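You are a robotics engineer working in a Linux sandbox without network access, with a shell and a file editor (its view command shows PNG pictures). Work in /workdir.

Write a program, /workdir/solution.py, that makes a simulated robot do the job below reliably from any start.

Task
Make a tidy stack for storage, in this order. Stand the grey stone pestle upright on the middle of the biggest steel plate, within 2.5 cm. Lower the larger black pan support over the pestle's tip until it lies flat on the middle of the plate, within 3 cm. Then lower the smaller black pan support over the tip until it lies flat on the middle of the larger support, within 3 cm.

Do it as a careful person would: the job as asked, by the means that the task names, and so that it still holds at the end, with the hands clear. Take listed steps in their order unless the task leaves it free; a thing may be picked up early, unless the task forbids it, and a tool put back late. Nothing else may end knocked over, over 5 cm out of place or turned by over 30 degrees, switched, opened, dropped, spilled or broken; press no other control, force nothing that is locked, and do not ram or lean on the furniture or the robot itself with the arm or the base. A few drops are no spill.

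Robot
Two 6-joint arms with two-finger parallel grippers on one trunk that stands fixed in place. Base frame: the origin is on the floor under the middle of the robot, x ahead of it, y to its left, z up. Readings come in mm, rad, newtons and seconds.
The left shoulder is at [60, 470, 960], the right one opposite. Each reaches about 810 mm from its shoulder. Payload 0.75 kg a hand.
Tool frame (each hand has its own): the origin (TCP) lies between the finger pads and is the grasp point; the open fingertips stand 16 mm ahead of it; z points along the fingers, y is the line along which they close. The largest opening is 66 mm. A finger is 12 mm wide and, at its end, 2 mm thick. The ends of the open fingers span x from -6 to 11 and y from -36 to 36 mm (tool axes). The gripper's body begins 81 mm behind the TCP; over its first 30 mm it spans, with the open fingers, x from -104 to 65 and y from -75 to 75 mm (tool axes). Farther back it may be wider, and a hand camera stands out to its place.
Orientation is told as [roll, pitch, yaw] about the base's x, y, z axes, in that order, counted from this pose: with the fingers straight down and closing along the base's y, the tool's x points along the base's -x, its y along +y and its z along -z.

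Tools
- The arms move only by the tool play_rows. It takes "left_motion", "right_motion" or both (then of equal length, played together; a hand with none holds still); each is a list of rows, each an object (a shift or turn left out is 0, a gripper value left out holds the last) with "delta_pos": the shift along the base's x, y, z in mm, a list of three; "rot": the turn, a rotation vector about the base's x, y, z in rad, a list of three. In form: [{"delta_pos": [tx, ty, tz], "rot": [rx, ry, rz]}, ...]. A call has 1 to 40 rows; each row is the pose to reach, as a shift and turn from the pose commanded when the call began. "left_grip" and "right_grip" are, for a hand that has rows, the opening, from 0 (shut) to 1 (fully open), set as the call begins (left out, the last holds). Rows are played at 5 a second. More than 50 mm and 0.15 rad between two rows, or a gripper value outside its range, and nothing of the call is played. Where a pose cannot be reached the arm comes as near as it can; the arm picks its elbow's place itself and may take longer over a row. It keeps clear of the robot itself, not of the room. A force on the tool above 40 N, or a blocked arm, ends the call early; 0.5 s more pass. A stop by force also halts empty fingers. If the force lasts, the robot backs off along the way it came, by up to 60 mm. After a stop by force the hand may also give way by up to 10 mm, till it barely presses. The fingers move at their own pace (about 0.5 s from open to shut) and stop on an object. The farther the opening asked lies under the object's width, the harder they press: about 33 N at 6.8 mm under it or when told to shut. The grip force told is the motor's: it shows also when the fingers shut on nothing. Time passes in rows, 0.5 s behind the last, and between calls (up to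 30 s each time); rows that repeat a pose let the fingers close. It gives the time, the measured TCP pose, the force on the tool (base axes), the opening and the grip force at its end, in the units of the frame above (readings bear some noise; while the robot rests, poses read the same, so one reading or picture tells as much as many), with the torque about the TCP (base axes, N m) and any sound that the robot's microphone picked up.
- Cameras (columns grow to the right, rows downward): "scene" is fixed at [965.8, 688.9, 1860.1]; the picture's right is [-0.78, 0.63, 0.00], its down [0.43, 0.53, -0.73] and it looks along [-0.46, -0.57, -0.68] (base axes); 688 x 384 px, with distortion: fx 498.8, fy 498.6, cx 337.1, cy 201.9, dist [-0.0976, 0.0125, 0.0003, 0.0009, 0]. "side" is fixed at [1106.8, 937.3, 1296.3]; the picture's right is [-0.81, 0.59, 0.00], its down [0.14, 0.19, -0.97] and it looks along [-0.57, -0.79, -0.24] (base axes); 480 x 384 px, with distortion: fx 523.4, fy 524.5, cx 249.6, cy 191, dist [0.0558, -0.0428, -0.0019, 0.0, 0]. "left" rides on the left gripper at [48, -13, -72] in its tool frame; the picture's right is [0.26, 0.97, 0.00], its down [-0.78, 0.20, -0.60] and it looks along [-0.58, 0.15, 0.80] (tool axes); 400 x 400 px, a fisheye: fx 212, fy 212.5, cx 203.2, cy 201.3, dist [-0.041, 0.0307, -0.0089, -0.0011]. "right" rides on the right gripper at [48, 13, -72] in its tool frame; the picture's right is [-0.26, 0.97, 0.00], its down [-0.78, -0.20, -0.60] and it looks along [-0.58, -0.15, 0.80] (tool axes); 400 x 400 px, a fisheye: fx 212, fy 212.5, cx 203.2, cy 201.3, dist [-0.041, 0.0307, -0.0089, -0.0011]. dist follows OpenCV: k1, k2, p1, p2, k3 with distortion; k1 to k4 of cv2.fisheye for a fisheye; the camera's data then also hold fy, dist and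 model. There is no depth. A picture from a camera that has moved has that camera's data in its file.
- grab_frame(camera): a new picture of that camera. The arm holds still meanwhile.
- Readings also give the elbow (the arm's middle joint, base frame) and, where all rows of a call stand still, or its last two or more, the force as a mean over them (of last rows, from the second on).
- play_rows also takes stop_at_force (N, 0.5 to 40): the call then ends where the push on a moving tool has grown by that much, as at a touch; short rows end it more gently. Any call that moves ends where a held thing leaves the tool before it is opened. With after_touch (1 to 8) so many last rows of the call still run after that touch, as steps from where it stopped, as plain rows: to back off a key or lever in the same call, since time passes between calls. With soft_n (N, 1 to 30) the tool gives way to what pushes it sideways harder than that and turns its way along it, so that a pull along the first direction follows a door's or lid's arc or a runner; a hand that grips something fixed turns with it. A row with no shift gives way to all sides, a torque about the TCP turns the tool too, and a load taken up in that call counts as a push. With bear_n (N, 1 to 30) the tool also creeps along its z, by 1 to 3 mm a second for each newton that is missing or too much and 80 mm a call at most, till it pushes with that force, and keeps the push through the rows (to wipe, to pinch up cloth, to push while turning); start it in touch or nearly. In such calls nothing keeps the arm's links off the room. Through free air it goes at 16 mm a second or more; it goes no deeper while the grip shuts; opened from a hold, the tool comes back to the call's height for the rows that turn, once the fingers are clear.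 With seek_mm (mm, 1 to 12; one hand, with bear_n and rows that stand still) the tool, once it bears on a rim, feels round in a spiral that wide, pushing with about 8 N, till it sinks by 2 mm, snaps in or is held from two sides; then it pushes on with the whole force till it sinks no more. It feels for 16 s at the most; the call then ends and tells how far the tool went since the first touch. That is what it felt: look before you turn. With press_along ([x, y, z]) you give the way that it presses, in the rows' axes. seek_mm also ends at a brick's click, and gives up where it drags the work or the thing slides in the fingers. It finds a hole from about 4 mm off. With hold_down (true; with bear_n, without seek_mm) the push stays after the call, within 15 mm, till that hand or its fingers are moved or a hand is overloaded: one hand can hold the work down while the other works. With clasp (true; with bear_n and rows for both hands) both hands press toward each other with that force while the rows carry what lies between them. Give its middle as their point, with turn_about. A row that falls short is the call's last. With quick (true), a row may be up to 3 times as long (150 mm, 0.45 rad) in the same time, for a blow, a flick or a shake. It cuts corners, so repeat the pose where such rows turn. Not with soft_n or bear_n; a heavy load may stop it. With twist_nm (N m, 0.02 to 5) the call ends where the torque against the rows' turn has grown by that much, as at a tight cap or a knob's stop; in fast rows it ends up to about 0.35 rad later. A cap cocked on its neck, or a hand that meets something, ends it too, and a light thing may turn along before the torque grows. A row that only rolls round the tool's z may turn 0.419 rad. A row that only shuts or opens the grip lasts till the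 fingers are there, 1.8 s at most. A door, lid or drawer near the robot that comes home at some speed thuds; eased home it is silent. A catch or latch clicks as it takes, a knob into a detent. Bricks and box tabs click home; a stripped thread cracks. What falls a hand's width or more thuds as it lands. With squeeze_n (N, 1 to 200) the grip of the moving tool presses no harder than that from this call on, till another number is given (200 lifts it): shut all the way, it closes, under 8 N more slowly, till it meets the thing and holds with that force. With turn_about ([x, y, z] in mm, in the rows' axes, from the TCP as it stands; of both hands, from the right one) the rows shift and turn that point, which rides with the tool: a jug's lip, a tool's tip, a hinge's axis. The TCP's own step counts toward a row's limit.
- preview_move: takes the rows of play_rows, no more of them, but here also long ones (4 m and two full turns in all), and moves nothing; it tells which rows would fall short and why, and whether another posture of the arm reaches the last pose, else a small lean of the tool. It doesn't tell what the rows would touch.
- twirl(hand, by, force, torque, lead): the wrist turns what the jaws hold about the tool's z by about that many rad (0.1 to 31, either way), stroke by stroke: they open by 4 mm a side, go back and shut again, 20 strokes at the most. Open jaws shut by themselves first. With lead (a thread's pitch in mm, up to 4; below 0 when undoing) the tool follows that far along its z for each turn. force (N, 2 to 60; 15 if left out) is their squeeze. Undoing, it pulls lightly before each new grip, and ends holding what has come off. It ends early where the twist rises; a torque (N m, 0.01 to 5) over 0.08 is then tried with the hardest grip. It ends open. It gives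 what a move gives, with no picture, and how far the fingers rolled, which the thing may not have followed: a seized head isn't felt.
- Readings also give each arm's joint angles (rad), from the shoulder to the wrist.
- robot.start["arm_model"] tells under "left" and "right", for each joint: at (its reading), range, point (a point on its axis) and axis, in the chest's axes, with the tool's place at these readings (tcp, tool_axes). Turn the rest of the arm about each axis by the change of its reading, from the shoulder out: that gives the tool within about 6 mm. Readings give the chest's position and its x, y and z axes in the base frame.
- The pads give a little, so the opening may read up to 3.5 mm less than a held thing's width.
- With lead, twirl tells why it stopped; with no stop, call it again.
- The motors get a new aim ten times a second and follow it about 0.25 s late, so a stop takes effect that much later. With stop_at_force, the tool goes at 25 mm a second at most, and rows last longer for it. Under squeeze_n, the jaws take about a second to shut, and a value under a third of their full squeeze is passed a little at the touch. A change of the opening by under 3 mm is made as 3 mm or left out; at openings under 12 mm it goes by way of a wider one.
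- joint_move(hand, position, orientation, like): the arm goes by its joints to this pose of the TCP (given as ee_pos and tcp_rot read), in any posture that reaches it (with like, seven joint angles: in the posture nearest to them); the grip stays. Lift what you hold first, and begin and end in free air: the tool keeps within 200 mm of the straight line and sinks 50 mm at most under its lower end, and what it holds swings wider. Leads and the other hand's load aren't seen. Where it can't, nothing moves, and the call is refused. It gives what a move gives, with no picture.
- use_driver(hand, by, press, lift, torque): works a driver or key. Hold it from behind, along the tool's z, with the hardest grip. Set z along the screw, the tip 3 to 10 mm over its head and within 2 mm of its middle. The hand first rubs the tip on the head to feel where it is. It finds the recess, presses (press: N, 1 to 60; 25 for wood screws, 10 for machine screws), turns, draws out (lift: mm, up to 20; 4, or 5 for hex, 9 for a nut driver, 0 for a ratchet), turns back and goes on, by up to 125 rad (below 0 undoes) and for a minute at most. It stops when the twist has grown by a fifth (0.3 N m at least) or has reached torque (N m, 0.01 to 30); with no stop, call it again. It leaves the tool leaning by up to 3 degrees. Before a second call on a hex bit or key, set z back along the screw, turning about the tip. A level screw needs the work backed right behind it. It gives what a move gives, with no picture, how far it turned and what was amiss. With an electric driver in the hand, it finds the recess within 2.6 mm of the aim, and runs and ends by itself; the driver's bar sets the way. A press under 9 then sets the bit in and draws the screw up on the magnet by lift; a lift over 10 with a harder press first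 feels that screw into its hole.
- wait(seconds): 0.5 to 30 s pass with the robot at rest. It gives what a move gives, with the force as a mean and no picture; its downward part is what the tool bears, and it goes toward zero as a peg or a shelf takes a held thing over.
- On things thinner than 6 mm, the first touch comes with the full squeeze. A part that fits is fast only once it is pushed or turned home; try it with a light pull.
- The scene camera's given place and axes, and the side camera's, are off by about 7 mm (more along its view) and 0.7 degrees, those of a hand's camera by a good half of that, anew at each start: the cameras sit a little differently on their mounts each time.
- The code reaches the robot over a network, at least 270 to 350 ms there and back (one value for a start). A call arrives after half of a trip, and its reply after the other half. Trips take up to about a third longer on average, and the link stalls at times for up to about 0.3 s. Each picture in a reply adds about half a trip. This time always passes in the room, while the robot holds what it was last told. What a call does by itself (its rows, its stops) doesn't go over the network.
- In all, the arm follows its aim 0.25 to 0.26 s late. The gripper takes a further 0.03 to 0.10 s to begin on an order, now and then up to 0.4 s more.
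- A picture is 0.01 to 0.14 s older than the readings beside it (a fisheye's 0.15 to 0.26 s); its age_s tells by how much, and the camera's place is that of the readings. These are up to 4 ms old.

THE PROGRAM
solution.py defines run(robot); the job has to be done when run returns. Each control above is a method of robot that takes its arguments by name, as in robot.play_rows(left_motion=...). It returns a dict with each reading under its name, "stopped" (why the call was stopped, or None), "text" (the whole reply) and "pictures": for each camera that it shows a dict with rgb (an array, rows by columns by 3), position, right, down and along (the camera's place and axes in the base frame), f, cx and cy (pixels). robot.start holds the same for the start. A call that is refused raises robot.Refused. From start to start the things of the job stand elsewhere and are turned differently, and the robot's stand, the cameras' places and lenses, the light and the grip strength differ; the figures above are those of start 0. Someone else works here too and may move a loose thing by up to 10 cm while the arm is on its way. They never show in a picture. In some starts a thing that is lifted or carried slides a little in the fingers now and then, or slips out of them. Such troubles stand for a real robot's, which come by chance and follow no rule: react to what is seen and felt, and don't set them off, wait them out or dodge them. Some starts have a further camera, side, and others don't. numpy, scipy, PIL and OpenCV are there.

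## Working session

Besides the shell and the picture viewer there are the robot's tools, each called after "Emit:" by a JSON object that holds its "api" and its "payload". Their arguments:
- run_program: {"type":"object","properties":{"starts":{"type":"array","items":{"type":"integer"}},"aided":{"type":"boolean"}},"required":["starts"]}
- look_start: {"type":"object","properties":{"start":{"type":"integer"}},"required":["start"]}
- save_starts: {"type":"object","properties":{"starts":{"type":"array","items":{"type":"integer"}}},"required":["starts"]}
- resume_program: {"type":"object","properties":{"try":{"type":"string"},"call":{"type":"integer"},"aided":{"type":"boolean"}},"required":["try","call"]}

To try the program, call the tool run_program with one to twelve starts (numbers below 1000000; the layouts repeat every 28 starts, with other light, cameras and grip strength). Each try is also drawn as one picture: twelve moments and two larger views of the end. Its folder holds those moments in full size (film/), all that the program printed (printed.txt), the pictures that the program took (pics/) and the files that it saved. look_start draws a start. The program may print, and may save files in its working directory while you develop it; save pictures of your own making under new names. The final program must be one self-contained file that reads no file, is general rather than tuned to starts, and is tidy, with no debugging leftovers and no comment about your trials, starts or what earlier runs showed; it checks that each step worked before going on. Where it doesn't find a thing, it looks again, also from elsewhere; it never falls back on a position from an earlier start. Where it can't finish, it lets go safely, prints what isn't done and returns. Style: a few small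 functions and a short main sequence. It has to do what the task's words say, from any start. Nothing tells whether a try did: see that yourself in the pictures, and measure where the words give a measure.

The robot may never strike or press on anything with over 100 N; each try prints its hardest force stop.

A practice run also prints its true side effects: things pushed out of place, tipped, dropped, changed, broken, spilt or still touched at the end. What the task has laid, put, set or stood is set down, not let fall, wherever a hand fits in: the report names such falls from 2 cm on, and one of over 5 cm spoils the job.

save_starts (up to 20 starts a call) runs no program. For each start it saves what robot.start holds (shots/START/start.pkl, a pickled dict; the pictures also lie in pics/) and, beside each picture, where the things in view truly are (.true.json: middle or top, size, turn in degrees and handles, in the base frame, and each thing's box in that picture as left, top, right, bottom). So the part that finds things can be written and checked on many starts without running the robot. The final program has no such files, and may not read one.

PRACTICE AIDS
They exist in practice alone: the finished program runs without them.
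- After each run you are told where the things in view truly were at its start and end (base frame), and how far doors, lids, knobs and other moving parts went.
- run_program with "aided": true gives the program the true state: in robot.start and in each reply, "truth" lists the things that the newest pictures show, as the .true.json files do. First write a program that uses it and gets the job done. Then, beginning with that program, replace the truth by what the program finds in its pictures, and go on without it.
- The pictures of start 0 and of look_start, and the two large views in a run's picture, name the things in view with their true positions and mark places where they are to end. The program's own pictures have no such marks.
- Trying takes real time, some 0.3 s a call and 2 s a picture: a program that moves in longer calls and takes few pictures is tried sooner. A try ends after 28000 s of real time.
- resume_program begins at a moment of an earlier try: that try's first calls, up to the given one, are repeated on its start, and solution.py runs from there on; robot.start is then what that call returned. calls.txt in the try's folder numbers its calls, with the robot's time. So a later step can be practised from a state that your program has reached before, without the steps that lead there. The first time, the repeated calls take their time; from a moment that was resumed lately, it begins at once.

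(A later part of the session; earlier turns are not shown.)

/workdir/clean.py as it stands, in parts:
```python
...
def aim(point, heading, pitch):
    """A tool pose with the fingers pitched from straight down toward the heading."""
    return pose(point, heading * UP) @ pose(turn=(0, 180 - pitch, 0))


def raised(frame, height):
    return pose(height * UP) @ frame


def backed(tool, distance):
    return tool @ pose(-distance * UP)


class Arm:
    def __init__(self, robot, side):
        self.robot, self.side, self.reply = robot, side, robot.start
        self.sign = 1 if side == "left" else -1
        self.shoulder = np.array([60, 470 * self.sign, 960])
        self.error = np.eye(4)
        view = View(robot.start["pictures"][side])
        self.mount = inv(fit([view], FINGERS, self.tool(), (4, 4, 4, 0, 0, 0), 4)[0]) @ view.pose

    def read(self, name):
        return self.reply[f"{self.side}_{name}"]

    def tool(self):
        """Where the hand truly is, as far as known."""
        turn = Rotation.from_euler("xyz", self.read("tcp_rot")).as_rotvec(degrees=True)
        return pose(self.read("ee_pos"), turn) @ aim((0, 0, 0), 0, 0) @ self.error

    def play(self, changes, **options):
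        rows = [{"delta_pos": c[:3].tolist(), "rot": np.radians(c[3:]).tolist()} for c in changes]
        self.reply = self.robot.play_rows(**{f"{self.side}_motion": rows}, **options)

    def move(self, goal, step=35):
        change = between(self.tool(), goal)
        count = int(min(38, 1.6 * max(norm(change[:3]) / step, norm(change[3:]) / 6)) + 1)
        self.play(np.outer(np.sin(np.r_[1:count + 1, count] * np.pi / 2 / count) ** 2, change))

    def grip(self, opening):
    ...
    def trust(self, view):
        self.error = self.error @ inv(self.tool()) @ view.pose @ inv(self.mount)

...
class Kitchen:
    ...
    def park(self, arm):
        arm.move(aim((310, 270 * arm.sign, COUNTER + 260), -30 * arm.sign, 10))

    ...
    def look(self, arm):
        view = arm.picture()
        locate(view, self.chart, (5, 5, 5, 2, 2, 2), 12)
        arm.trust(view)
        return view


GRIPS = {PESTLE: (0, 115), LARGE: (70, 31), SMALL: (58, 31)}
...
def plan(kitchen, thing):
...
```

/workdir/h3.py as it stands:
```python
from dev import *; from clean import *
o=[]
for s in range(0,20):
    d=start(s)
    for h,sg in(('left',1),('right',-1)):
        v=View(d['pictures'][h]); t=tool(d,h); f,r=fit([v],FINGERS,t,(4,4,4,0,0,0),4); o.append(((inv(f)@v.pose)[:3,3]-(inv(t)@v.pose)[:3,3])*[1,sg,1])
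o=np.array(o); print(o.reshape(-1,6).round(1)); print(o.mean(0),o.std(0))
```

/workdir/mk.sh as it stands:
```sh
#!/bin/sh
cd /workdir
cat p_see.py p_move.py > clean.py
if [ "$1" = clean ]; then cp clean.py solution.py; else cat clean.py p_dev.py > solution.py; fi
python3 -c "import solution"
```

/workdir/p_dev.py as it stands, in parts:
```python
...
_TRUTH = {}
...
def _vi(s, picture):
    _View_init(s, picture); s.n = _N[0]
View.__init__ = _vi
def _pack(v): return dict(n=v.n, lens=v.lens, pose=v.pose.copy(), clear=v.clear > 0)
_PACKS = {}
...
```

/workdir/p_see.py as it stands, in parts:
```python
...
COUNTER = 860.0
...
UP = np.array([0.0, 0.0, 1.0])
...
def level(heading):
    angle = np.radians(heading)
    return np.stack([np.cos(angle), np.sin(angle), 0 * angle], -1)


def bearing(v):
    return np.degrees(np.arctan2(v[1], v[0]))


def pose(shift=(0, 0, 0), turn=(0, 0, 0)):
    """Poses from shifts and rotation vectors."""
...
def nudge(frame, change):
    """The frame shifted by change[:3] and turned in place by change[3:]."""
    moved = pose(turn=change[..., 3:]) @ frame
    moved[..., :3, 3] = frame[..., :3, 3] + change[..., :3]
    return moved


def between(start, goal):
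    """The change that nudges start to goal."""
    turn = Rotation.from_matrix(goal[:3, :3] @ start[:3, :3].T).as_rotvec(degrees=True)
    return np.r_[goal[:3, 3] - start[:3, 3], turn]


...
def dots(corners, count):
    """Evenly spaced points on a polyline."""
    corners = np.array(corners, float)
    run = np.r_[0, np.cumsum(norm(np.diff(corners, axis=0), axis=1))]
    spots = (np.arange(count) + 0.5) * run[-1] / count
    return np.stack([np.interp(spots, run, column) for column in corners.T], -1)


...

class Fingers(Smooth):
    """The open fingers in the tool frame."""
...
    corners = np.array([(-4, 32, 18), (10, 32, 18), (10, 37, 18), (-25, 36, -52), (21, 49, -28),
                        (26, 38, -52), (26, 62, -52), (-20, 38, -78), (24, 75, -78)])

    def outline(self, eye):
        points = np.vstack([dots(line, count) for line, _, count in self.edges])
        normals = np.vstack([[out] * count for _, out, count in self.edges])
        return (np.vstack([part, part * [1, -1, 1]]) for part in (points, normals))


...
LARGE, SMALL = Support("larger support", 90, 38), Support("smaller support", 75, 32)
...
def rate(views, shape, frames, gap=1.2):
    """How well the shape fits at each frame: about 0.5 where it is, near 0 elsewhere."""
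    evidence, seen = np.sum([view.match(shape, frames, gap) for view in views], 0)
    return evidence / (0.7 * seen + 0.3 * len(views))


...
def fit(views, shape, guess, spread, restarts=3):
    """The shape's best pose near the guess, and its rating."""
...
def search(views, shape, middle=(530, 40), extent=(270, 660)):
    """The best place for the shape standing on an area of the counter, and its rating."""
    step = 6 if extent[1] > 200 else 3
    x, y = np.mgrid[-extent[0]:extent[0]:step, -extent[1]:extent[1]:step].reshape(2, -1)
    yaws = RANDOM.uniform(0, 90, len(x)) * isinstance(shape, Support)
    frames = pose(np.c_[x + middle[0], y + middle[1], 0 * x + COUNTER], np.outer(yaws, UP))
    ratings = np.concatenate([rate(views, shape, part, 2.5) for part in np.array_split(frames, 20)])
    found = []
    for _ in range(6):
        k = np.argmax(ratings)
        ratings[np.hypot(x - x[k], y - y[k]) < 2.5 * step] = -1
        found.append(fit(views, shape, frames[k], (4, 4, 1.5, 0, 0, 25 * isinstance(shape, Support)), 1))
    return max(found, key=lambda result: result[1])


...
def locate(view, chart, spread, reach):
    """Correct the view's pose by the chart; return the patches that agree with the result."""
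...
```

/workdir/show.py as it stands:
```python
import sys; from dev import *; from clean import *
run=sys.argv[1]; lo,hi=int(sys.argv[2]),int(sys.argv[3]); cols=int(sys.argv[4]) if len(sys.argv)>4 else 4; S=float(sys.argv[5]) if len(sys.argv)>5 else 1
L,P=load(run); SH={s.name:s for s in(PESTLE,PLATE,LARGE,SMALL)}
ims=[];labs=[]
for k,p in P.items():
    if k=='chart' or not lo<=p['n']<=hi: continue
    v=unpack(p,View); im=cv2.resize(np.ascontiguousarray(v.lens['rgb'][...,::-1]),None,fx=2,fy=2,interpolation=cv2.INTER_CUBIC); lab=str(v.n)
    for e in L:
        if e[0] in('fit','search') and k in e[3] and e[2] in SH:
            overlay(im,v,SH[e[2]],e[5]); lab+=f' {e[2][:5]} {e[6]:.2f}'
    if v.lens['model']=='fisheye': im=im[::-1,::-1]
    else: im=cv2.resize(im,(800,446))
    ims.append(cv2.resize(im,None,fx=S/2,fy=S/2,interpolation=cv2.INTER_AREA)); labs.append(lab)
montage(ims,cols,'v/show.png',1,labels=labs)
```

```bash
cd /workdir && grep -n "edges = " -A4 p_see.py && python3 - <<'E'
s=open('p_see.py').read()
a=s.index('    edges = '); b=s.index('    corners = ')
s=s[:a]+'''    edges = (([(-21.3, 38.2, -47.3), (-2.4, 34.1, 15.1)], (-1, 0, 0), 20),
             ([(8.5, 35.3, 15.1), (18.8, 48.6, -28.5)], (1, 0.5, 0), 14),
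             ([(0.7, 35.5, -6.7), (-14.8, 39.7, -50.4)], (1, 0, 0), 10))
'''+s[b:]
open('p_see.py','w').write(s)
s=open('p_move.py').read()
s=s.replace("self.error = np.eye(4)","self.error = np.zeros(6)")
s=s.replace('''return pose(self.read("ee_pos"), turn) @ aim((0, 0, 0), 0, 0) @ self.error''','''return nudge(pose(self.read("ee_pos"), turn) @ aim((0, 0, 0), 0, 0), self.error)''')
s=s.replace("self.error = self.error @ inv(self.tool()) @ view.pose @ inv(self.mount)","self.error += between(self.tool(), view.pose @ inv(self.mount))")
s=s.replace('''    def move(self, goal, step=35):
        change = between(self.tool(), goal)
        count = int(min(38, 1.6 * max(norm(change[:3]) / step, norm(change[3:]) / 6)) + 1)
        self.play(np.outer(np.sin(np.r_[1:count + 1, count] * np.pi / 2 / count) ** 2, change))
''','''    def move(self, goal, step=35, within=10):
        for _ in range(3):
            change = between(self.tool(), goal)
            if max(norm(change[:3]), 2 * norm(change[3:])) < within:
                break
            count = int(min(38, 1.6 * max(norm(change[:3]) / step, norm(change[3:]) / 6)) + 1)
            self.play(np.outer(np.sin(np.r_[1:count + 1, count] * np.pi / 2 / count) ** 2, change))
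''')
s=s.replace("locate(view, self.chart, (5, 5, 5, 2, 2, 2), 12)","locate(view, self.chart, (8, 8, 6, 2.5, 2.5, 2.5), 25)")
s=s.replace("arm.move(aim((310, 270 * arm.sign, COUNTER + 260), -30 * arm.sign, 10))","arm.move(aim((320, 270 * arm.sign, COUNTER + 260), -40 * arm.sign, 10), within=25)")
open('p_move.py','w').write(s)
E
cat > x1.py <<'E'


def run(robot):
    k = Kitchen(robot)
    thing = LARGE
    for r, z, pitch in ((50, 33, 45), (50, 27, 45), (50, 38, 45), (50, 33, 55), (48, 33, 30), (60, 33, 55)):
        GRIPS[thing] = (r, z)
        arm, grip, end = plan(k, thing)
        heading = round(bearing(grip[:3, 2]))
        grip = aim(z * UP - r * level(heading), heading, pitch)
        places = k.places
        arm.move(backed(places[thing] @ grip, 90))
        for back in (45, 0):
            places[thing] = fit([k.look(arm)], thing, places[thing], (5, 5, 1, 0.5, 0.5, 5))[0]
            arm.move(backed(places[thing] @ grip, back), 15, 2 if back == 0 else 6)
        fit([k.look(arm)], thing, places[thing], (2, 2, 2, 1, 1, 2))
        print('GRIP', r, z, pitch, 'got', between(places[thing] @ grip, arm.tool()))
        arm.play(np.zeros((4, 6)), right_grip=0, squeeze_n=200)
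        low = arm.tool()
        arm.move(raised(low, 55), 15)
        for n in (200, 26, 21, 17):
            if n < 200: arm.play(np.zeros((6, 6)), right_grip=0, squeeze_n=n)
            arm.play(np.outer([10, 25, 40, 25, 10, 0, 0], [0, 0.5, 1, 0, 0, 0]))
            k.look(arm)
            t = _TRUTH[thing.name][0]
            print('RESULT', r, z, pitch, 'squeeze', n, arm.read('grasp_force'), 'tilt', t['tilt'], 'w', arm.read('width'), arm.read('contact_force'), arm.read('ft_torque'))
            if t['tilt'] > 12: break
        arm.move(low, 10, 3)
        arm.play(np.zeros((4, 6)), right_grip=1, squeeze_n=200)
        arm.move(backed(low, 90))
        places[thing] = fit([k.look(arm)], thing, places[thing], (8, 8, 1, 0, 0, 6))[0]
E
./mk.sh; cat clean.py x1.py p_dev.py > solution.py
```

```text
118:    edges = (([(-23.6, 38.2, -45.0), (-4.7, 34.1, 17.4)], (-1, 0, 0), 20),
119-             ([(6.2, 35.3, 17.4), (16.5, 48.6, -26.2)], (1, 0.5, 0), 14),
120-             ([(-1.6, 35.5, -4.4), (-17.1, 39.7, -48.1)], (1, 0, 0), 10))
121-    corners = np.array([(-4, 32, 18), (10, 32, 18), (10, 37, 18), (-25, 36, -52), (21, 49, -28),
122-                        (26, 38, -52), (26, 62, -52), (-20, 38, -78), (24, 75, -78)])Traceback (most recent call last):
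  File "<string>", line 1, in <module>
    import solution
  File "/workdir/solution.py", line 124
    return np.stack([np.interp(spots, run, column) for column in corners.T], -1)
    ^^^^^^^^^^^^^^^^^^^^^^^^^^^^^^^^^^^^^^^^^^^^^^^^^^^^^^^^^^^^^^^^^^^^^^^^^^^^
SyntaxError: 'return' outside function
```

Emit:
{"api": "run_program", "payload": {"starts": [0], "aided": true}}

```text
start 0: the program crashed; ended at 0 s after 0 calls; force stops 0; side effects: none; picture: runs/005_start0/film.png
truly, at the start (base frame, mm): stone pestle middle [392.0, 122.0, 936.0], turned -16.0 degrees; steel dinner plate middle [570.0, 10.0, 872.0], turned 90.0 degrees; middle pan support middle [425.0, -334.0, 878.0], turned -90.0 degrees; near pan support middle [461.0, 263.0, 878.0], turned 3.0 degrees; fourth top prep drawer middle [440.0, 165.0, 717.0], slid to 0.0 (shut 0.0, open 290.0); sweet lime half middle [635.0, 205.0, 878.0], turned -90.0 degrees
truly, at the end (base frame, mm): stone pestle middle [392.0, 122.0, 936.0], turned -16.0 degrees; steel dinner plate middle [570.0, 10.0, 872.0], turned 90.0 degrees; middle pan support middle [425.0, -334.0, 878.0], turned -90.0 degrees; near pan support middle [461.0, 263.0, 878.0], turned 3.0 degrees; fourth top prep drawer middle [440.0, 165.0, 717.0], slid to 0.0 (shut 0.0, open 290.0); sweet lime half middle [635.0, 205.0, 878.0], turned -90.0 degrees
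truly, parts that move: fourth top prep drawer slides from 0 (shut) to 290 (open) mm: 0 at the start, 0 to 0 on the way, 0 at the end
Traceback (most recent call last):
  File "solution.py", line 124
    return np.stack([np.interp(spots, run, column) for column in corners.T], -1)
    ^^^^^^^^^^^^^^^^^^^^^^^^^^^^^^^^^^^^^^^^^^^^^^^^^^^^^^^^^^^^^^^^^^^^^^^^^^^^
SyntaxError: 'return' outside function
```

```bash
cd /workdir && python3 - <<'E'
s=open('p_see.py').read()
a=s.index('    corners = np.array(corners, float)',s.index('class Fingers')); b=s.index('    corners = np.array([(-4')
s=s[:a]+s[b:]
open('p_see.py','w').write(s)
E
./mk.sh && grep -c "^class Fingers" p_see.py && sed -n 112,130p p_see.py && python3 h3.py | tail -1 && cat clean.py x1.py p_dev.py > solution.py && python3 -c "import solution" && git init -q . 2>/dev/null; mkdir -p bak; cp p_*.py bak/
```

```text
1
        out = level(np.arange(0, 360, 3.0))
        return 135 * out + 24 * UP, out


class Fingers(Smooth):
    """The open fingers in the tool frame."""
    edges = (([(-21.3, 38.2, -47.3), (-2.4, 34.1, 15.1)], (-1, 0, 0), 20),
             ([(8.5, 35.3, 15.1), (18.8, 48.6, -28.5)], (1, 0.5, 0), 14),
             ([(0.7, 35.5, -6.7), (-14.8, 39.7, -50.4)], (1, 0, 0), 10))
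    corners = np.array([(-4, 32, 18), (10, 32, 18), (10, 37, 18), (-25, 36, -52), (21, 49, -28),
                        (26, 38, -52), (26, 62, -52), (-20, 38, -78), (24, 75, -78)])

    def outline(self, eye):
        points = np.vstack([dots(line, count) for line, _, count in self.edges])
        normals = np.vstack([[out] * count for _, out, count in self.edges])
        return (np.vstack([part, part * [1, -1, 1]]) for part in (points, normals))


class Support:
[-0.40855556 -0.22694253  0.43468636] [3.37202949 2.48366117 4.33007121]
```

Emit:
{"api": "run_program", "payload": {"starts": [0], "aided": true}}

```text
start 0: the program ran to its end; ended at 283 s after 157 calls; force stops 0; side effects: none; picture: runs/006_start0/film.png
truly, at the start (base frame, mm): stone pestle middle [392.0, 122.0, 936.0], turned -16.0 degrees; steel dinner plate middle [570.0, 10.0, 872.0], turned 90.0 degrees; middle pan support middle [425.0, -334.0, 878.0], turned -90.0 degrees; near pan support middle [461.0, 263.0, 878.0], turned 3.0 degrees; fourth top prep drawer middle [440.0, 165.0, 717.0], slid to 0.0 (shut 0.0, open 290.0); sweet lime half middle [635.0, 205.0, 878.0], turned -90.0 degrees
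truly, at the end (base frame, mm): stone pestle middle [392.0, 122.0, 936.0], turned -16.0 degrees; steel dinner plate middle [570.0, 10.0, 872.0], turned 90.0 degrees; middle pan support middle [444.0, -335.0, 878.0], turned -89.0 degrees; near pan support middle [461.0, 263.0, 878.0], turned 3.0 degrees; fifth top prep drawer middle [440.0, -305.0, 717.0], slid to 0.0 (shut 0.0, open 290.0); mustard seed tumbler middle [600.0, -390.0, 895.0], turned -90.0 degrees; sweet lime half middle [635.0, 205.0, 878.0], turned -90.0 degrees; spice box lid middle [700.0, -230.0, 932.0], turned -90.0 degrees; sweet lime half middle [645.0, 270.0, 878.0], turned -90.0 degrees; round spice box middle [700.0, -230.0, 888.0], turned -90.0 degrees; fruit plate middle [660.0, 235.0, 869.0], turned -90.0 degrees
truly, parts that move: fourth top prep drawer slides from 0 (shut) to 290 (open) mm: 0 at the start, 0 to 0 on the way, 0 at the end; fifth top prep drawer slides from 0 (shut) to 290 (open) mm: 0 at the start, 0 to 0 on the way, 0 at the end; fifth middle prep drawer slides from 0 (shut) to 290 (open) mm: 0 at the start, 0 to 0 on the way, 0 at the end
 cam z=111
RESULT 60 33 55 squeeze 200 26.2 tilt 0 w 0.0 [-0.6, 3.3, 8.0] [-0.18, -0.07, -0.36]
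[143] t=258.2 right n=6 d=[0. 0. 0.] r=[0. 0. 0.] -> [390.2, -328.9, 971.7] F=[-1.5, 1.0, 5.8] w=0.0 gf=25.3 q=[ 46. -79.  46. 111.] {'right_grip': 0, 'squeeze_n': 26}   
[144] t=260.5 right n=7 d=[0. 0. 0.] r=[0. 0. 0.] -> [390.3, -330.0, 972.3] F=[-1.1, 3.1, 6.6] w=0.0 gf=26.3 q=[ 46. -80.  45. 111.]    
   [145] locate n=169 [ 0.1  0.   0.1 -0.   0.   0. ] cam z=111
RESULT 60 33 55 squeeze 26 26.3 tilt 0 w 0.0 [-1.1, 3.1, 6.6] [-0.18, -0.08, -0.36]
[146] t=263.5 right n=6 d=[0. 0. 0.] r=[0. 0. 0.] -> [389.9, -330.4, 971.6] F=[-2.3, 1.2, 5.5] w=0.0 gf=25.7 q=[ 46. -80.  45. 111.] {'right_grip': 0, 'squeeze_n': 21}   
[147] t=265.7 right n=7 d=[0. 0. 0.] r=[0. 0. 0.] -> [390.6, -329.7, 972.3] F=[-2.2, 2.8, 7.1] w=0.0 gf=25.8 q=[ 46. -80.  45. 111.]    
   [148] locate n=173 [ 0.1 -0.2 -0.2 -0.  -0.  -0. ] cam z=111
RESULT 60 33 55 squeeze 21 25.8 tilt 0 w 0.0 [-2.2, 2.8, 7.1] [-0.2, -0.08, -0.35]
[149] t=268.8 right n=6 d=[0. 0. 0.] r=[0. 0. 0.] -> [390.3, -330.4, 971.3] F=[-1.4, 1.4, 5.3] w=0.0 gf=25.8 q=[ 46. -80.  45. 111.] {'right_grip': 0, 'squeeze_n': 17}   
[150] t=271.0 right n=7 d=[0. 0. 0.] r=[0. 0. 0.] -> [389.9, -329.7, 973.0] F=[-1.0, 2.3, 7.1] w=0.0 gf=25.8 q=[ 46. -79.  46. 111.]    
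   [151] locate n=180 [-0.   0.2  0.1  0.  -0.   0. ] cam z=112
RESULT 60 33 55 squeeze 17 25.8 tilt 0 w 0.0 [-1.0, 2.3, 7.1] [-0.15, -0.06, -0.34]
[152] t=275.4 right n=13 d=[ -4.8  -4.1 -71.9] r=[-1.2  1.9  0.1] -> [388.0, -332.9, 900.0] F=[2.2, 0.8, 6.3] w=0.0 gf=25.2 q=[ 46. -95.  44. 133.]    
[153] t=276.7 right n=2 d=[-2.9 -0.9  1.1] r=[-0.1  0.4 -0.2] -> [384.2, -334.9, 896.4] F=[6.6, 3.5, -3.2] w=0.0 gf=26.1 q=[ 46. -94.  44. 132.]    
[154] t=277.9 right n=2 d=[0.9 1.1 4.7] r=[ 0.4 -0.6 -0.1] -> [383.3, -335.3, 895.8] F=[7.5, 5.2, -8.0] w=0.0 gf=26.0 q=[ 46. -93.  44. 131.]    
[155] t=280.0 right n=4 d=[0. 0. 0.] r=[0. 0. 0.] -> [383.0, -335.2, 896.0] F=[3.6, 3.0, -7.2] w=65.8 gf=0.1 q=[ 46. -93.  44. 131.] {'right_grip': 1, 'squeeze_n': 200}   
[156] t=282.0 right n=6 d=[-70.3  13.2  57.2] r=[ 0.7 -0.8 -0.1] -> [315.0, -322.5, 954.9] F=[7.4, 7.0, -8.0] w=65.8 gf=0.0 q=[ 63. -72.  58. 117.]    
   [157] locate n=175 [-0.6  0.  -0.5 -0.1  0.2 -0.2] cam z=95
      fit larger support r=0.26 at [ 442.1 -335.   861.4] tilt [0.7 0.2] yaw 98 moved [ 3.   1.7 -1.1 -0.   0.  17.3]  | true[444.0, -335.0, 878.0] tilt 0 yaw -89.0 err [-1.6  0.1  1.9]
cpu 34.559614918
```

```bash
cd /workdir && grep -E "GRIP|RESULT|fit larger" runs/006_start0/printed.txt | cut -c1-220
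```

```text
      fit larger support r=0.27 at [ 426.8 -332.2  859.6] tilt [ 0.  -0.1] yaw 89 moved [ 0.3  0.5  0.3  0.1  0.  -1.2]  | true[425.0, -334.0, 878.0] tilt 0 yaw -90.0 err [1.8 1.7 0.1]
      fit larger support r=0.21 at [ 428.6 -334.5  859. ] tilt [0.  0.7] yaw 89 moved [ 1.8 -2.3 -0.5 -0.7 -0.   0.5]  | true[425.0, -334.0, 878.0] tilt 0 yaw -90.0 err [ 3.7 -0.3 -0.5]
      fit larger support r=0.16 at [ 430.3 -334.   859.7] tilt [ 0.4 -0.1] yaw 89 moved [ 1.7  0.5  0.7  0.8  0.3 -0.3]  | true[428.0, -335.0, 878.0] tilt 0 yaw -89.0 err [2.5 0.9 0.2]
GRIP 50 33 45 got [-1.2 -0.3 -1.4 -0.2  0.8  0.1]
RESULT 50 33 45 squeeze 200 25.0 tilt 0 w 0.0 [-0.8, 2.5, 6.9] [-0.2, 0.1, -0.36]
RESULT 50 33 45 squeeze 26 25.1 tilt 0 w 0.0 [-1.4, 2.6, 6.9] [-0.2, 0.08, -0.33]
RESULT 50 33 45 squeeze 21 25.0 tilt 0 w 0.0 [-0.3, 3.2, 6.8] [-0.21, 0.1, -0.32]
RESULT 50 33 45 squeeze 17 25.1 tilt 0 w 0.0 [-1.0, 3.5, 6.5] [-0.23, 0.09, -0.29]
      fit larger support r=0.24 at [ 431.1 -332.9  858.9] tilt [0.  0.7] yaw 89 moved [ 2.5  1.6 -0.1  0.  -0.  -0.8]  | true[428.0, -335.0, 878.0] tilt 0 yaw -89.0 err [ 3.1  2.3 -0.6]
      fit larger support r=0.26 at [ 430.4 -333.2  858.6] tilt [-0.   0.3] yaw 90 moved [-0.8 -0.3 -0.3  0.4 -0.   1.2]  | true[428.0, -335.0, 878.0] tilt 0 yaw -89.0 err [ 2.4  1.9 -0.9]
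      fit larger support r=0.18 at [ 429.4 -335.3  860.2] tilt [0.4 0.1] yaw 97 moved [-1.  -2.2  1.6  0.3  0.4  6.8]  | true[428.0, -335.0, 878.0] tilt 0 yaw -89.0 err [ 1.5 -0.3  0.7]
      fit larger support r=0.20 at [ 431.2 -334.8  861.8] tilt [ 1.5 -0.1] yaw 93 moved [ 1.9  0.6  1.6  0.1  1.1 -3.2]  | true[433.0, -337.0, 878.0] tilt 0 yaw -87.0 err [-1.3  2.2  2.3]
GRIP 50 27 45 got [-2.7 -1.3 -1.2 -0.5  0.7  0. ]
RESULT 50 27 45 squeeze 200 25.3 tilt 0 w 0.0 [-0.3, 3.4, 6.7] [-0.23, 0.16, -0.31]
RESULT 50 27 45 squeeze 26 25.7 tilt 0 w 0.0 [-0.5, 4.3, 6.3] [-0.22, 0.14, -0.37]
RESULT 50 27 45 squeeze 21 25.4 tilt 0 w 0.0 [0.5, 3.2, 6.4] [-0.21, 0.13, -0.36]
RESULT 50 27 45 squeeze 17 26.4 tilt 0 w 0.0 [-1.0, 3.2, 7.2] [-0.21, 0.11, -0.31]
      fit larger support r=0.24 at [ 433.1 -334.7  860.5] tilt [0.4 0. ] yaw 92 moved [ 3.8  0.6  0.3  0.  -0.  -4.7]  | true[433.0, -337.0, 878.0] tilt 0 yaw -87.0 err [0.3 2.3 1. ]
      fit larger support r=0.25 at [ 434.  -336.2  860.8] tilt [ 0.8 -0.1] yaw 89 moved [ 0.8 -1.5  0.4  0.1  0.4 -2.6]  | true[433.0, -337.0, 878.0] tilt 0 yaw -87.0 err [1.2 0.7 1.3]
      fit larger support r=0.24 at [ 433.5 -335.9  860.8] tilt [1.  0.1] yaw 89 moved [-0.5  0.3 -0.1 -0.3  0.2 -0.1]  | true[433.0, -337.0, 878.0] tilt 0 yaw -87.0 err [0.8 1.1 1.3]
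      fit larger support r=0.18 at [ 434.8 -333.1  861.9] tilt [ 1.2 -0.6] yaw 88 moved [ 1.3  2.8  1.1  0.7  0.2 -1.7]  | true[435.0, -336.0, 878.0] tilt 0 yaw -88.0 err [0.2 2.7 2.4]
GRIP 50 38 45 got [-3.  -0.1 -0.4 -0.2  0.6 -0.2]
RESULT 50 38 45 squeeze 200 25.4 tilt 0 w 0.0 [-0.6, 2.1, 8.0] [-0.21, 0.13, -0.3]
RESULT 50 38 45 squeeze 26 25.9 tilt 0 w 0.0 [-0.9, 2.6, 6.6] [-0.21, 0.15, -0.31]
RESULT 50 38 45 squeeze 21 26.0 tilt 0 w 0.0 [0.4, 2.9, 7.3] [-0.21, 0.16, -0.29]
RESULT 50 38 45 squeeze 17 26.1 tilt 0 w 0.0 [0.6, 3.3, 6.4] [-0.24, 0.14, -0.31]
      fit larger support r=0.25 at [ 435.6 -335.9  861.1] tilt [1.  0.1] yaw 86 moved [ 2.1  0.   0.3 -0.   0.  -3.4]  | true[436.0, -336.0, 878.0] tilt 0 yaw -88.0 err [-0.   0.1  1.6]
      fit larger support r=0.23 at [ 434.3 -337.   860.6] tilt [ 0.8 -0.3] yaw 84 moved [-1.4 -1.  -0.5  0.3 -0.2 -1.5]  | true[436.0, -336.0, 878.0] tilt 0 yaw -88.0 err [-1.4 -1.   1.1]
      fit larger support r=0.17 at [ 432.  -340.3  862.4] tilt [0.8 0.4] yaw 81 moved [-2.3 -3.3  1.8 -0.7 -0.1 -3.5]  | true[436.0, -336.0, 878.0] tilt 0 yaw -88.0 err [-3.8 -4.2  2.9]
      fit larger support r=0.20 at [ 434.9 -336.9  862.3] tilt [ 1.3 -0.5] yaw 79 moved [ 3.   3.4 -0.1  0.9  0.5 -1.5]  | true[440.0, -335.0, 878.0] tilt 0 yaw -89.0 err [-4.7 -2.   2.8]
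GRIP 50 33 55 got [-1.7  0.5  0.2  0.1  0.5 -0. ]
RESULT 50 33 55 squeeze 200 25.8 tilt 0 w 0.0 [-0.3, 2.2, 6.8] [-0.19, -0.03, -0.36]
RESULT 50 33 55 squeeze 26 26.3 tilt 0 w 0.0 [-0.1, 3.9, 5.7] [-0.17, -0.05, -0.35]
RESULT 50 33 55 squeeze 21 25.6 tilt 0 w 0.0 [-0.9, 2.9, 6.9] [-0.17, -0.01, -0.36]
RESULT 50 33 55 squeeze 17 26.1 tilt 0 w 0.0 [-0.5, 2.2, 5.9] [-0.15, -0.07, -0.35]
      fit larger support r=0.22 at [ 436.3 -335.1  863.2] tilt [0.7 0.5] yaw 87 moved [4.3 5.2 0.8 0.  0.  6.2]  | true[440.0, -335.0, 878.0] tilt 0 yaw -90.0 err [-3.5  0.1  3.7]
      fit larger support r=0.20 at [ 440.6 -332.7  861.1] tilt [0.7 0.7] yaw 89 moved [ 4.3  2.3 -2.  -0.2  0.1  2.2]  | true[440.0, -335.0, 878.0] tilt 0 yaw -90.0 err [0.8 2.5 1.6]
      fit larger support r=0.24 at [ 440.4 -334.1  861.3] tilt [1.2 0.3] yaw 92 moved [-0.1 -1.4  0.2  0.4  0.5  2.5]  | true[440.0, -335.0, 878.0] tilt 0 yaw -90.0 err [0.8 1.  1.8]
      fit larger support r=0.21 at [ 441.6 -333.5  862.6] tilt [2.  0.3] yaw 91 moved [ 1.2  0.6  1.3 -0.1  0.8 -0.8]  | true[442.0, -336.0, 878.0] tilt 0 yaw -89.0 err [0.3 2.6 3.1]
GRIP 48 33 30 got [-0.7  0.5  1.2 -0.2 -0.5 -0.1]
RESULT 48 33 30 squeeze 200 26.6 tilt 0 w 0.0 [4.6, 4.3, 5.0] [-0.14, 0.3, -0.24]
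RESULT 48 33 30 squeeze 26 25.7 tilt 0 w 0.0 [4.4, 4.4, 5.7] [-0.16, 0.33, -0.23]
RESULT 48 33 30 squeeze 21 25.6 tilt 0 w 0.0 [5.2, 3.9, 5.0] [-0.2, 0.33, -0.17]
RESULT 48 33 30 squeeze 17 26.2 tilt 0 w 0.0 [4.7, 2.9, 5.7] [-0.17, 0.32, -0.17]
      fit larger support r=0.22 at [ 443.5 -335.1  860.5] tilt [1.2 0.2] yaw 88 moved [ 3.1 -1.  -0.8  0.  -0.  -4.1]  | true[443.0, -336.0, 878.0] tilt 0 yaw -88.0 err [0.9 1.  1. ]
      fit larger support r=0.26 at [ 441.5 -335.7  861.1] tilt [0.7 0.2] yaw 92 moved [-2.  -0.6  0.6  0.  -0.5  4. ]  | true[443.0, -336.0, 878.0] tilt 0 yaw -88.0 err [-1.3  0.4  1.6]
      fit larger support r=0.22 at [ 439.2 -336.7  862.5] tilt [0.8 0. ] yaw 81 moved [ -2.3  -1.    1.4   0.1   0.1 -11.2]  | true[443.0, -336.0, 878.0] tilt 0 yaw -88.0 err [-3.6 -0.7  3. ]
      fit larger support r=0.24 at [ 440.4 -338.8  861.5] tilt [ 0.5 -0. ] yaw 77 moved [ 1.2 -2.1 -1.   0.  -0.3 -3.7]  | true[444.0, -335.0, 878.0] tilt 0 yaw -89.0 err [-3.4 -3.8  2. ]
GRIP 60 33 55 got [-0.7 -1.3 -1.1  0.1 -0.2 -0.2]
RESULT 60 33 55 squeeze 200 26.2 tilt 0 w 0.0 [-0.6, 3.3, 8.0] [-0.18, -0.07, -0.36]
RESULT 60 33 55 squeeze 26 26.3 tilt 0 w 0.0 [-1.1, 3.1, 6.6] [-0.18, -0.08, -0.36]
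RESULT 60 33 55 squeeze 21 25.8 tilt 0 w 0.0 [-2.2, 2.8, 7.1] [-0.2, -0.08, -0.35]
RESULT 60 33 55 squeeze 17 25.8 tilt 0 w 0.0 [-1.0, 2.3, 7.1] [-0.15, -0.06, -0.34]
      fit larger support r=0.26 at [ 442.1 -335.   861.4] tilt [0.7 0.2] yaw 98 moved [ 3.   1.7 -1.1 -0.   0.  17.3]  | true[444.0, -335.0, 878.0] tilt 0 yaw -89.0 err [-1.6  0.1  1.9]
```

```bash
cd /workdir && head -16 runs/006_start0/printed.txt | cut -c1-200; sed -i 's/^def _pack(v): return dict(n=v.n,/def _pack(v): return dict(n=v.n,/; s/s.n = _N\[0\]/s.n = _N[0] + 1e-3 * (len(_LOG) == 0)/' p_dev.py; python3 show.py 006 0 16 3 1.4
```

```text
      fit fingers r=0.46 at [ 263.8  106.5 1083.3] tilt [-0.4  0.6] yaw 180 moved [-4.7 -3.6  3.6  0.   0.  -0. ] 
      fit fingers r=0.41 at [ 262.4 -111.4 1081.5] tilt [-0.3 -0.5] yaw -180 moved [-4.   3.   1.3  0.  -0.   0. ] 
[1] t=3.6 left n=13 d=[ 51.5 159.9  40.3] r=[ -4.2  -9.8 -39.9] -> [322.6, 268.8, 1119.0] F=[10.2, -9.4, 7.5] w=66.1 gf=0.0 q=[37.  1. 91. -3.]    
[2] t=7.1 right n=13 d=[  53.6 -155.6   39.8] r=[ 4.1 -9.7 39.9] -> [323.4, -267.1, 1118.6] F=[10.2, 9.3, 9.1] w=66.1 gf=0.1 q=[37.  1. 91. -3.]    
   [5] locate n=411 [ 1.4  6.8 -2.6  2.1 -1.6 -1. ] cam z=318
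   [5] locate n=454 [-13.4  15.    1.7   2.   -1.   -4.4] cam z=325
      search plate r=0.49 at [569.1   9.1 855.9] tilt [ 0. -0.] yaw -0   | true[570.0, 10.0, 872.0] tilt 0 yaw 90.0 err [-0.9 -0.9 -4.1]
      search pestle r=0.36 at [393.1 121.7 860.6] tilt [-0.  0.] yaw -0   | true[392.0, 122.0, 936.0] tilt 0 yaw -16.0 err [ 1.1 -0.3  0.6]
      search larger support r=0.23 at [ 426.6 -332.7  859.3] tilt [-0.  0.] yaw 90   | true[425.0, -334.0, 878.0] tilt 0 yaw -90.0 err [ 1.6  1.3 -0.2]
      search smaller support r=0.26 at [460.5 261.  860.1] tilt [-0.  0.] yaw 95   | true[461.0, 263.0, 878.0] tilt 0 yaw 3.0 err [-0.5 -2.   0.6]
[6] t=21.9 right n=15 d=[ -11.7  -73.6 -162.3] r=[  9.1 -33.3 -36.5] -> [307.8, -345.1, 965.4] F=[0.2, -0.4, 6.9] w=66.1 gf=0.1 q=[ 49. -52.  43.  80.]    
[7] t=23.2 right n=2 d=[ 3.9  4.4 -9.1] r=[0.3 0.2 1.5] -> [310.6, -340.1, 957.6] F=[-2.5, 2.2, 7.8] w=66.1 gf=0.1 q=[ 49. -54.  40.  81.]    
   [8] locate n=185 [-5.1 -2.1  0.5  2.   1.1  2.1] cam z=117
      fit larger support r=0.27 at [ 426.8 -332.2  859.6] tilt [ 0.  -0.1] yaw 89 moved [ 0.3  0.5  0.3  0.1  0.  -1.2]  | true[425.0, -334.0, 878.0] tilt 0 yaw -90.0 err [1.8 1.7 0.1]
[9] t=26.5 right n=7 d=[ 38.5   0.1 -31.4] r=[-2.  -0.5 -3.4] -> [346.4, -343.0, 920.9] F=[-9.8, -4.9, 1.6] w=66.1 gf=0.1 q=[ 43. -67.  34.  94.]    
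[10] t=27.8 right n=2 d=[2.7 3.  5.3] r=[ 0.8 -1.2 -0.4] -> [350.0, -340.4, 925.3] F=[-4.3, -7.0, -1.5] w=66.1 gf=0.0 q=[ 43. -67.  34.  95.]    
```

View /workdir/v/show.png

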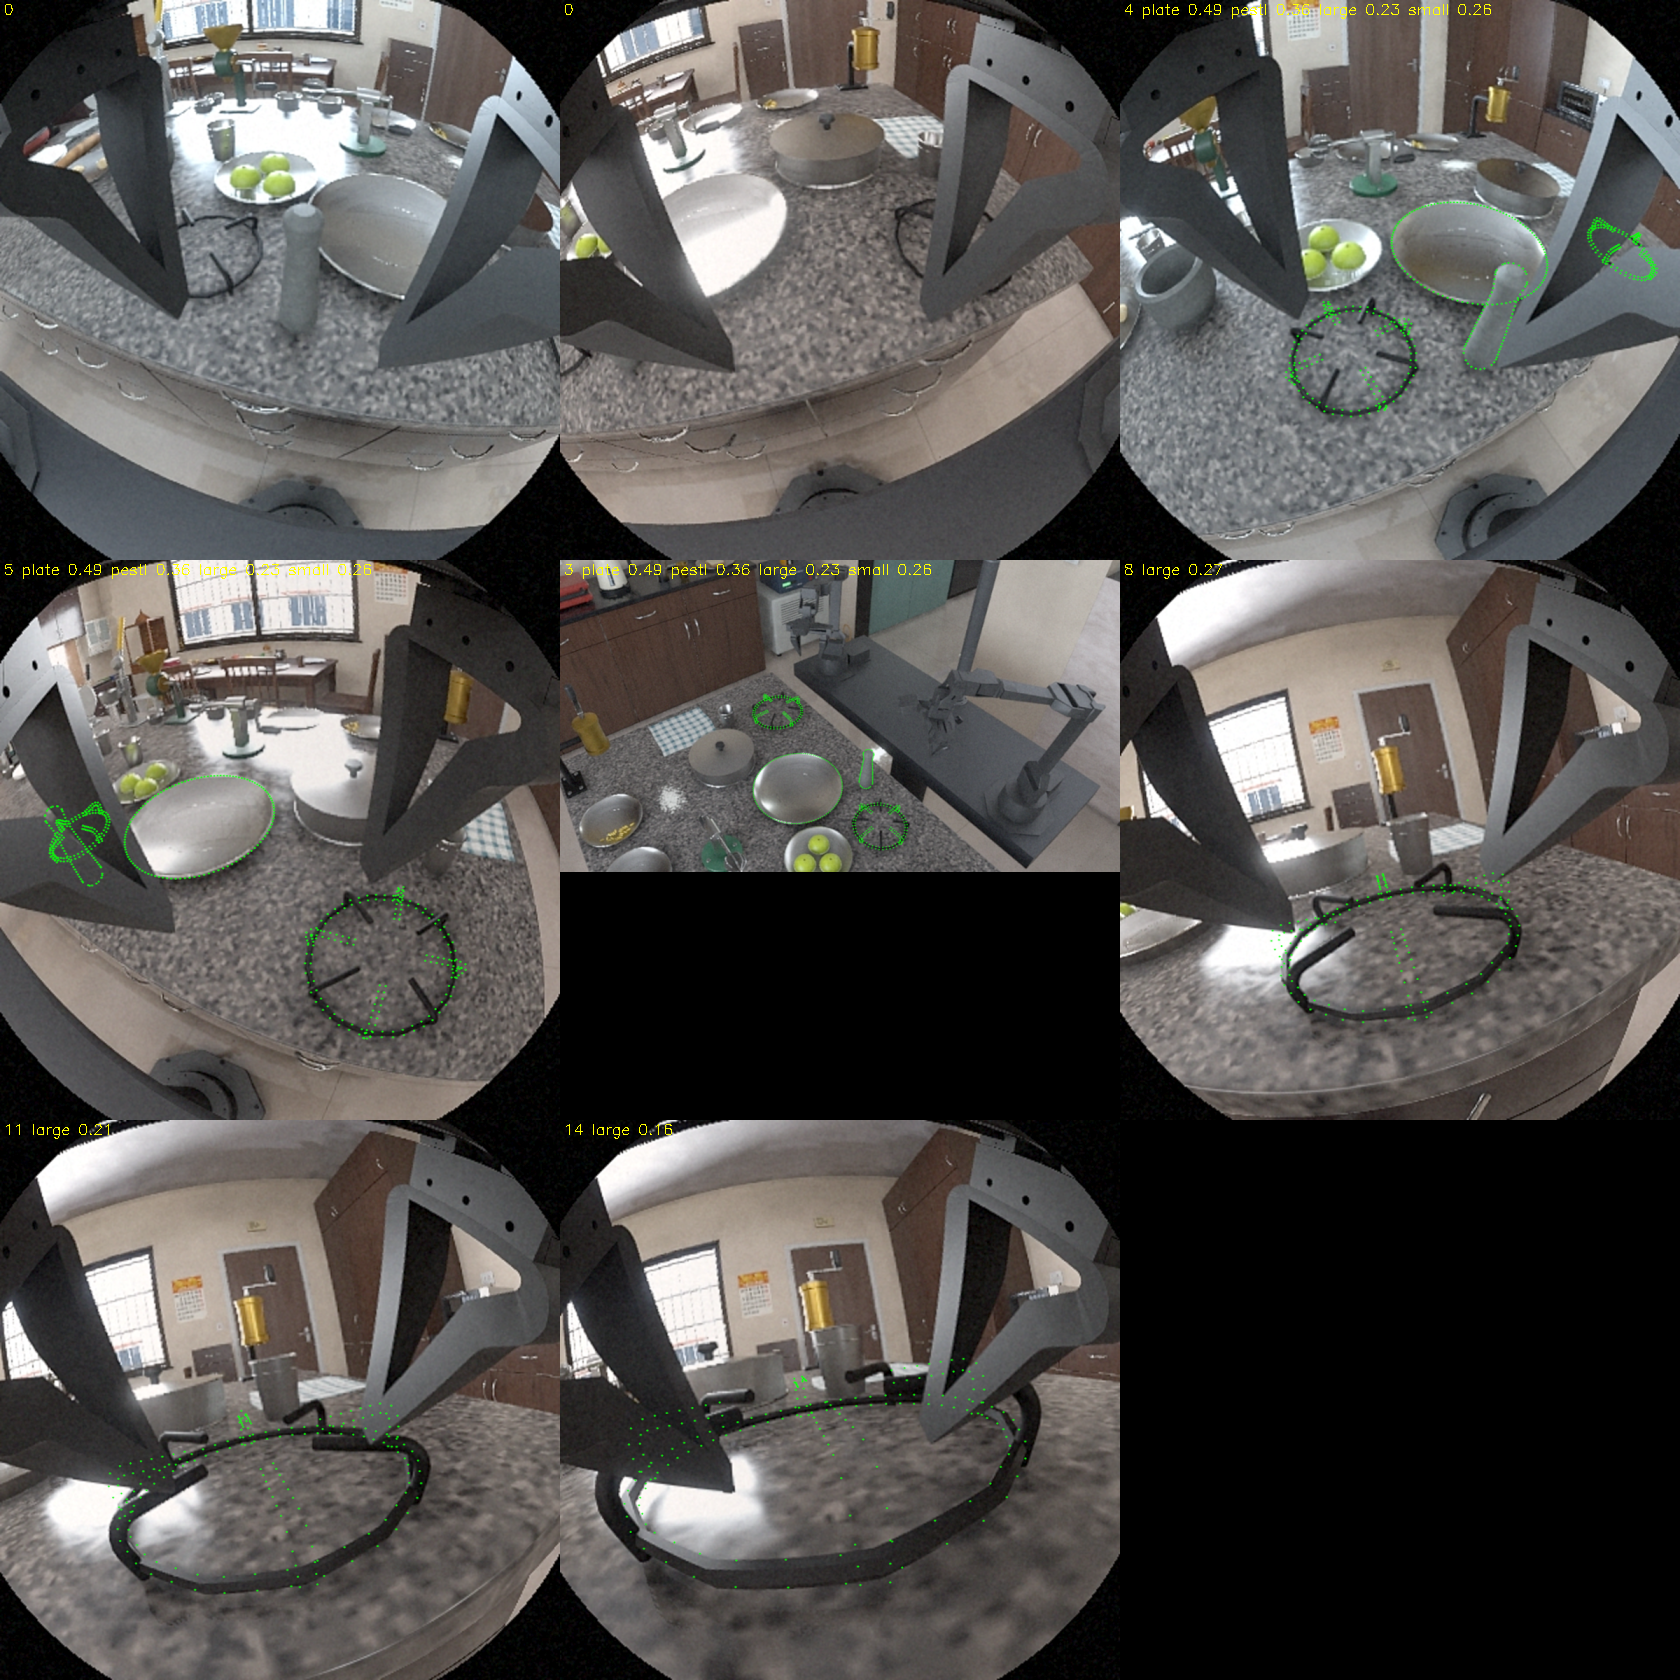

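```bash
cd /workdir && python3 - <<'E'
s=open('p_see.py').read()
old='''        found.append(fit(views, shape, frames[k], (4, 4, 1.5, 0, 0, 25 * isinstance(shape, Support)), 1))
'''
new='''        frame = fit(views, shape, frames[k], (4, 4, 1, 0, 0, 0), 1)[0]
        if isinstance(shape, Support):
            turned = frame @ pose(turn=np.outer(np.arange(0, 90, 2), UP))
            frame = turned[np.argmax(rate(views, shape, turned, 2.0))]
        found.append(fit(views, shape, frame, (2, 2, 1, 0, 0, 2), 1))
'''
assert old in s
open('p_see.py','w').write(s.replace(old,new))
E
./mk.sh && cat clean.py x1.py p_dev.py > solution.py && python3 -c "import solution"
```

```text
(no output)
```

Emit:
{"api": "run_program", "payload": {"starts": [0], "aided": true}}

```text
start 0: the program ran to its end; ended at 219 s after 119 calls; force stops 0; side effects: none; picture: runs/007_start0/film.png
truly, at the start (base frame, mm): stone pestle middle [392.0, 122.0, 936.0], turned -16.0 degrees; steel dinner plate middle [570.0, 10.0, 872.0], turned 90.0 degrees; middle pan support middle [425.0, -334.0, 878.0], turned -90.0 degrees; near pan support middle [461.0, 263.0, 878.0], turned 3.0 degrees; fourth top prep drawer middle [440.0, 165.0, 717.0], slid to 0.0 (shut 0.0, open 290.0); sweet lime half middle [635.0, 205.0, 878.0], turned -90.0 degrees
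truly, at the end (base frame, mm): stone pestle middle [392.0, 122.0, 936.0], turned -16.0 degrees; steel dinner plate middle [570.0, 10.0, 872.0], turned 90.0 degrees; middle pan support middle [428.0, -342.0, 878.0], turned -88.0 degrees; near pan support middle [461.0, 263.0, 878.0], turned 3.0 degrees; mustard seed tumbler middle [600.0, -390.0, 895.0], turned -90.0 degrees; fifth top prep drawer middle [440.0, -305.0, 717.0], slid to 0.0 (shut 0.0, open 290.0); sweet lime half middle [635.0, 205.0, 878.0], turned -90.0 degrees; sweet lime half middle [645.0, 270.0, 878.0], turned -90.0 degrees; spice box lid middle [700.0, -230.0, 932.0], turned -90.0 degrees; checked wiping cloth middle [747.0, -463.0, 861.0], its own corners [[846.0, -556.0, 861.0], [851.0, -379.0, 861.0], [654.0, -373.0, 861.0], [649.0, -550.0, 861.0]], 100% lying open; round spice box middle [700.0, -230.0, 888.0], turned -90.0 degrees; fruit plate middle [660.0, 235.0, 869.0], turned -90.0 degrees; fourth top prep drawer middle [440.0, 165.0, 717.0], slid to 0.0 (shut 0.0, open 290.0)
truly, parts that move: fourth top prep drawer slides from 0 (shut) to 290 (open) mm: 0 at the start, 0 to 0 on the way, 0 at the end; fifth top prep drawer slides from 0 (shut) to 290 (open) mm: 0 at the start, 0 to 0 on the way, 0 at the end; fifth middle prep drawer slides from 0 (shut) to 290 (open) mm: 0 at the start, 0 to 0 on the way, 0 at the end
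4  0.2]  | true[429.0, -342.0, 878.0] tilt 0 yaw -89.0 err [1.4 2.4 0.2]
[106] t=196.4 right n=7 d=[ 27.7  29.5 -25.6] r=[-0.4 -1.   0.2] -> [385.3, -377.3, 893.2] F=[-9.5, -0.1, 4.2] w=66.1 gf=0.0 q=[  -9.   95.   45. -141.]    
[107] t=197.6 right n=2 d=[ 3.8 -1.6  3.2] r=[ 0.  -0.6  0. ] -> [388.8, -378.1, 895.6] F=[-11.5, 3.1, 2.1] w=66.1 gf=0.1 q=[  -9.   94.   45. -140.]    
   [108] locate n=0 [0. 0. 0. 0. 0. 0.] cam z=38
      fit larger support r=0.33 at [ 432.  -339.2  861.5] tilt [-0.5 -0.2] yaw 136 moved [ 1.6  0.4  1.8  0.3 -0.5 -0.7]  | true[429.0, -342.0, 878.0] tilt 0 yaw -89.0 err [2.8 2.8 2. ]
GRIP 60 33 55 got [-0.3  0.8 -0.8 -0.1  0.5  0.2]
[109] t=200.5 right n=4 d=[0. 0. 0.] r=[0. 0. 0.] -> [389.2, -378.3, 895.7] F=[-9.8, 2.1, 1.3] w=9.4 gf=32.8 q=[  -9.   94.   45. -140.] {'right_grip': 0, 'squeeze_n': 200}   
[110] t=202.7 right n=7 d=[ 0.  0. 55.] r=[0. 0. 0.] -> [388.1, -378.9, 938.3] F=[-0.1, 2.1, -14.4] w=9.4 gf=32.9 q=[  -9.   80.   46. -121.]    
[111] t=204.2 right n=3 d=[ 1.1  0.6 12.4] r=[-0.1 -1.5 -0.1] -> [389.8, -379.4, 950.5] F=[0.9, 1.7, -14.7] w=9.8 gf=33.4 q=[  -9.   79.   46. -119.]    
[112] t=206.5 right n=7 d=[0. 0. 0.] r=[0. 0. 0.] -> [393.0, -378.9, 965.4] F=[1.1, 0.7, 5.3] w=9.8 gf=33.0 q=[  -9.   79.   46. -119.]    
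   [113] locate n=238 [ 0.7 -0.5 -0.1  0.7 -0.4 -0.1] cam z=106
RESULT 60 33 55 squeeze 200 33.0 tilt 29 w 9.8 [1.1, 0.7, 5.3] [-0.17, -0.02, -0.09]
[114] t=211.2 right n=13 d=[ -4.6   1.2 -70.7] r=[-0.2  2.7 -0.1] -> [390.1, -379.3, 896.9] F=[-2.3, -5.2, 5.5] w=9.4 gf=33.0 q=[  -9.   94.   44. -140.]    
[115] t=212.5 right n=2 d=[-1.7  1.6 -2.2] r=[-0.7  0.5  0.8] -> [390.0, -379.1, 896.9] F=[-8.8, -3.7, 9.8] w=9.4 gf=33.4 q=[  -9.   93.   44. -139.]    
[116] t=213.7 right n=2 d=[-1.6  1.4 -2.2] r=[-0.6  0.2  0.5] -> [390.5, -378.9, 896.3] F=[-2.7, -9.1, 11.3] w=9.4 gf=32.7 q=[  -8.   93.   44. -139.]    
[117] t=216.0 right n=4 d=[0. 0. 0.] r=[0. 0. 0.] -> [385.8, -375.7, 890.4] F=[-2.1, -0.1, 5.4] w=66.1 gf=0.1 q=[  -8.   92.   43. -139.] {'right_grip': 1, 'squeeze_n': 200}   
[118] t=218.0 right n=6 d=[-47.4 -55.4  56.7] r=[ 0.9 -0.6 -1.3] -> [338.2, -429.2, 941.7] F=[11.5, -3.2, -6.0] w=66.1 gf=0.1 q=[ -26.   70.   57. -124.]    
   [119] locate n=164 [-0.3  0.7  0.8 -0.6  0.1  0. ] cam z=87
      fit larger support r=0.50 at [ 429.5 -340.1  859.9] tilt [0.  0.1] yaw 137 moved [-0.8 -0.5  0.2 -0.   0.   0.2]  | true[428.0, -342.0, 878.0] tilt 0 yaw -88.0 err [1.5 1.9 0.4]
cpu 33.332807459
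```

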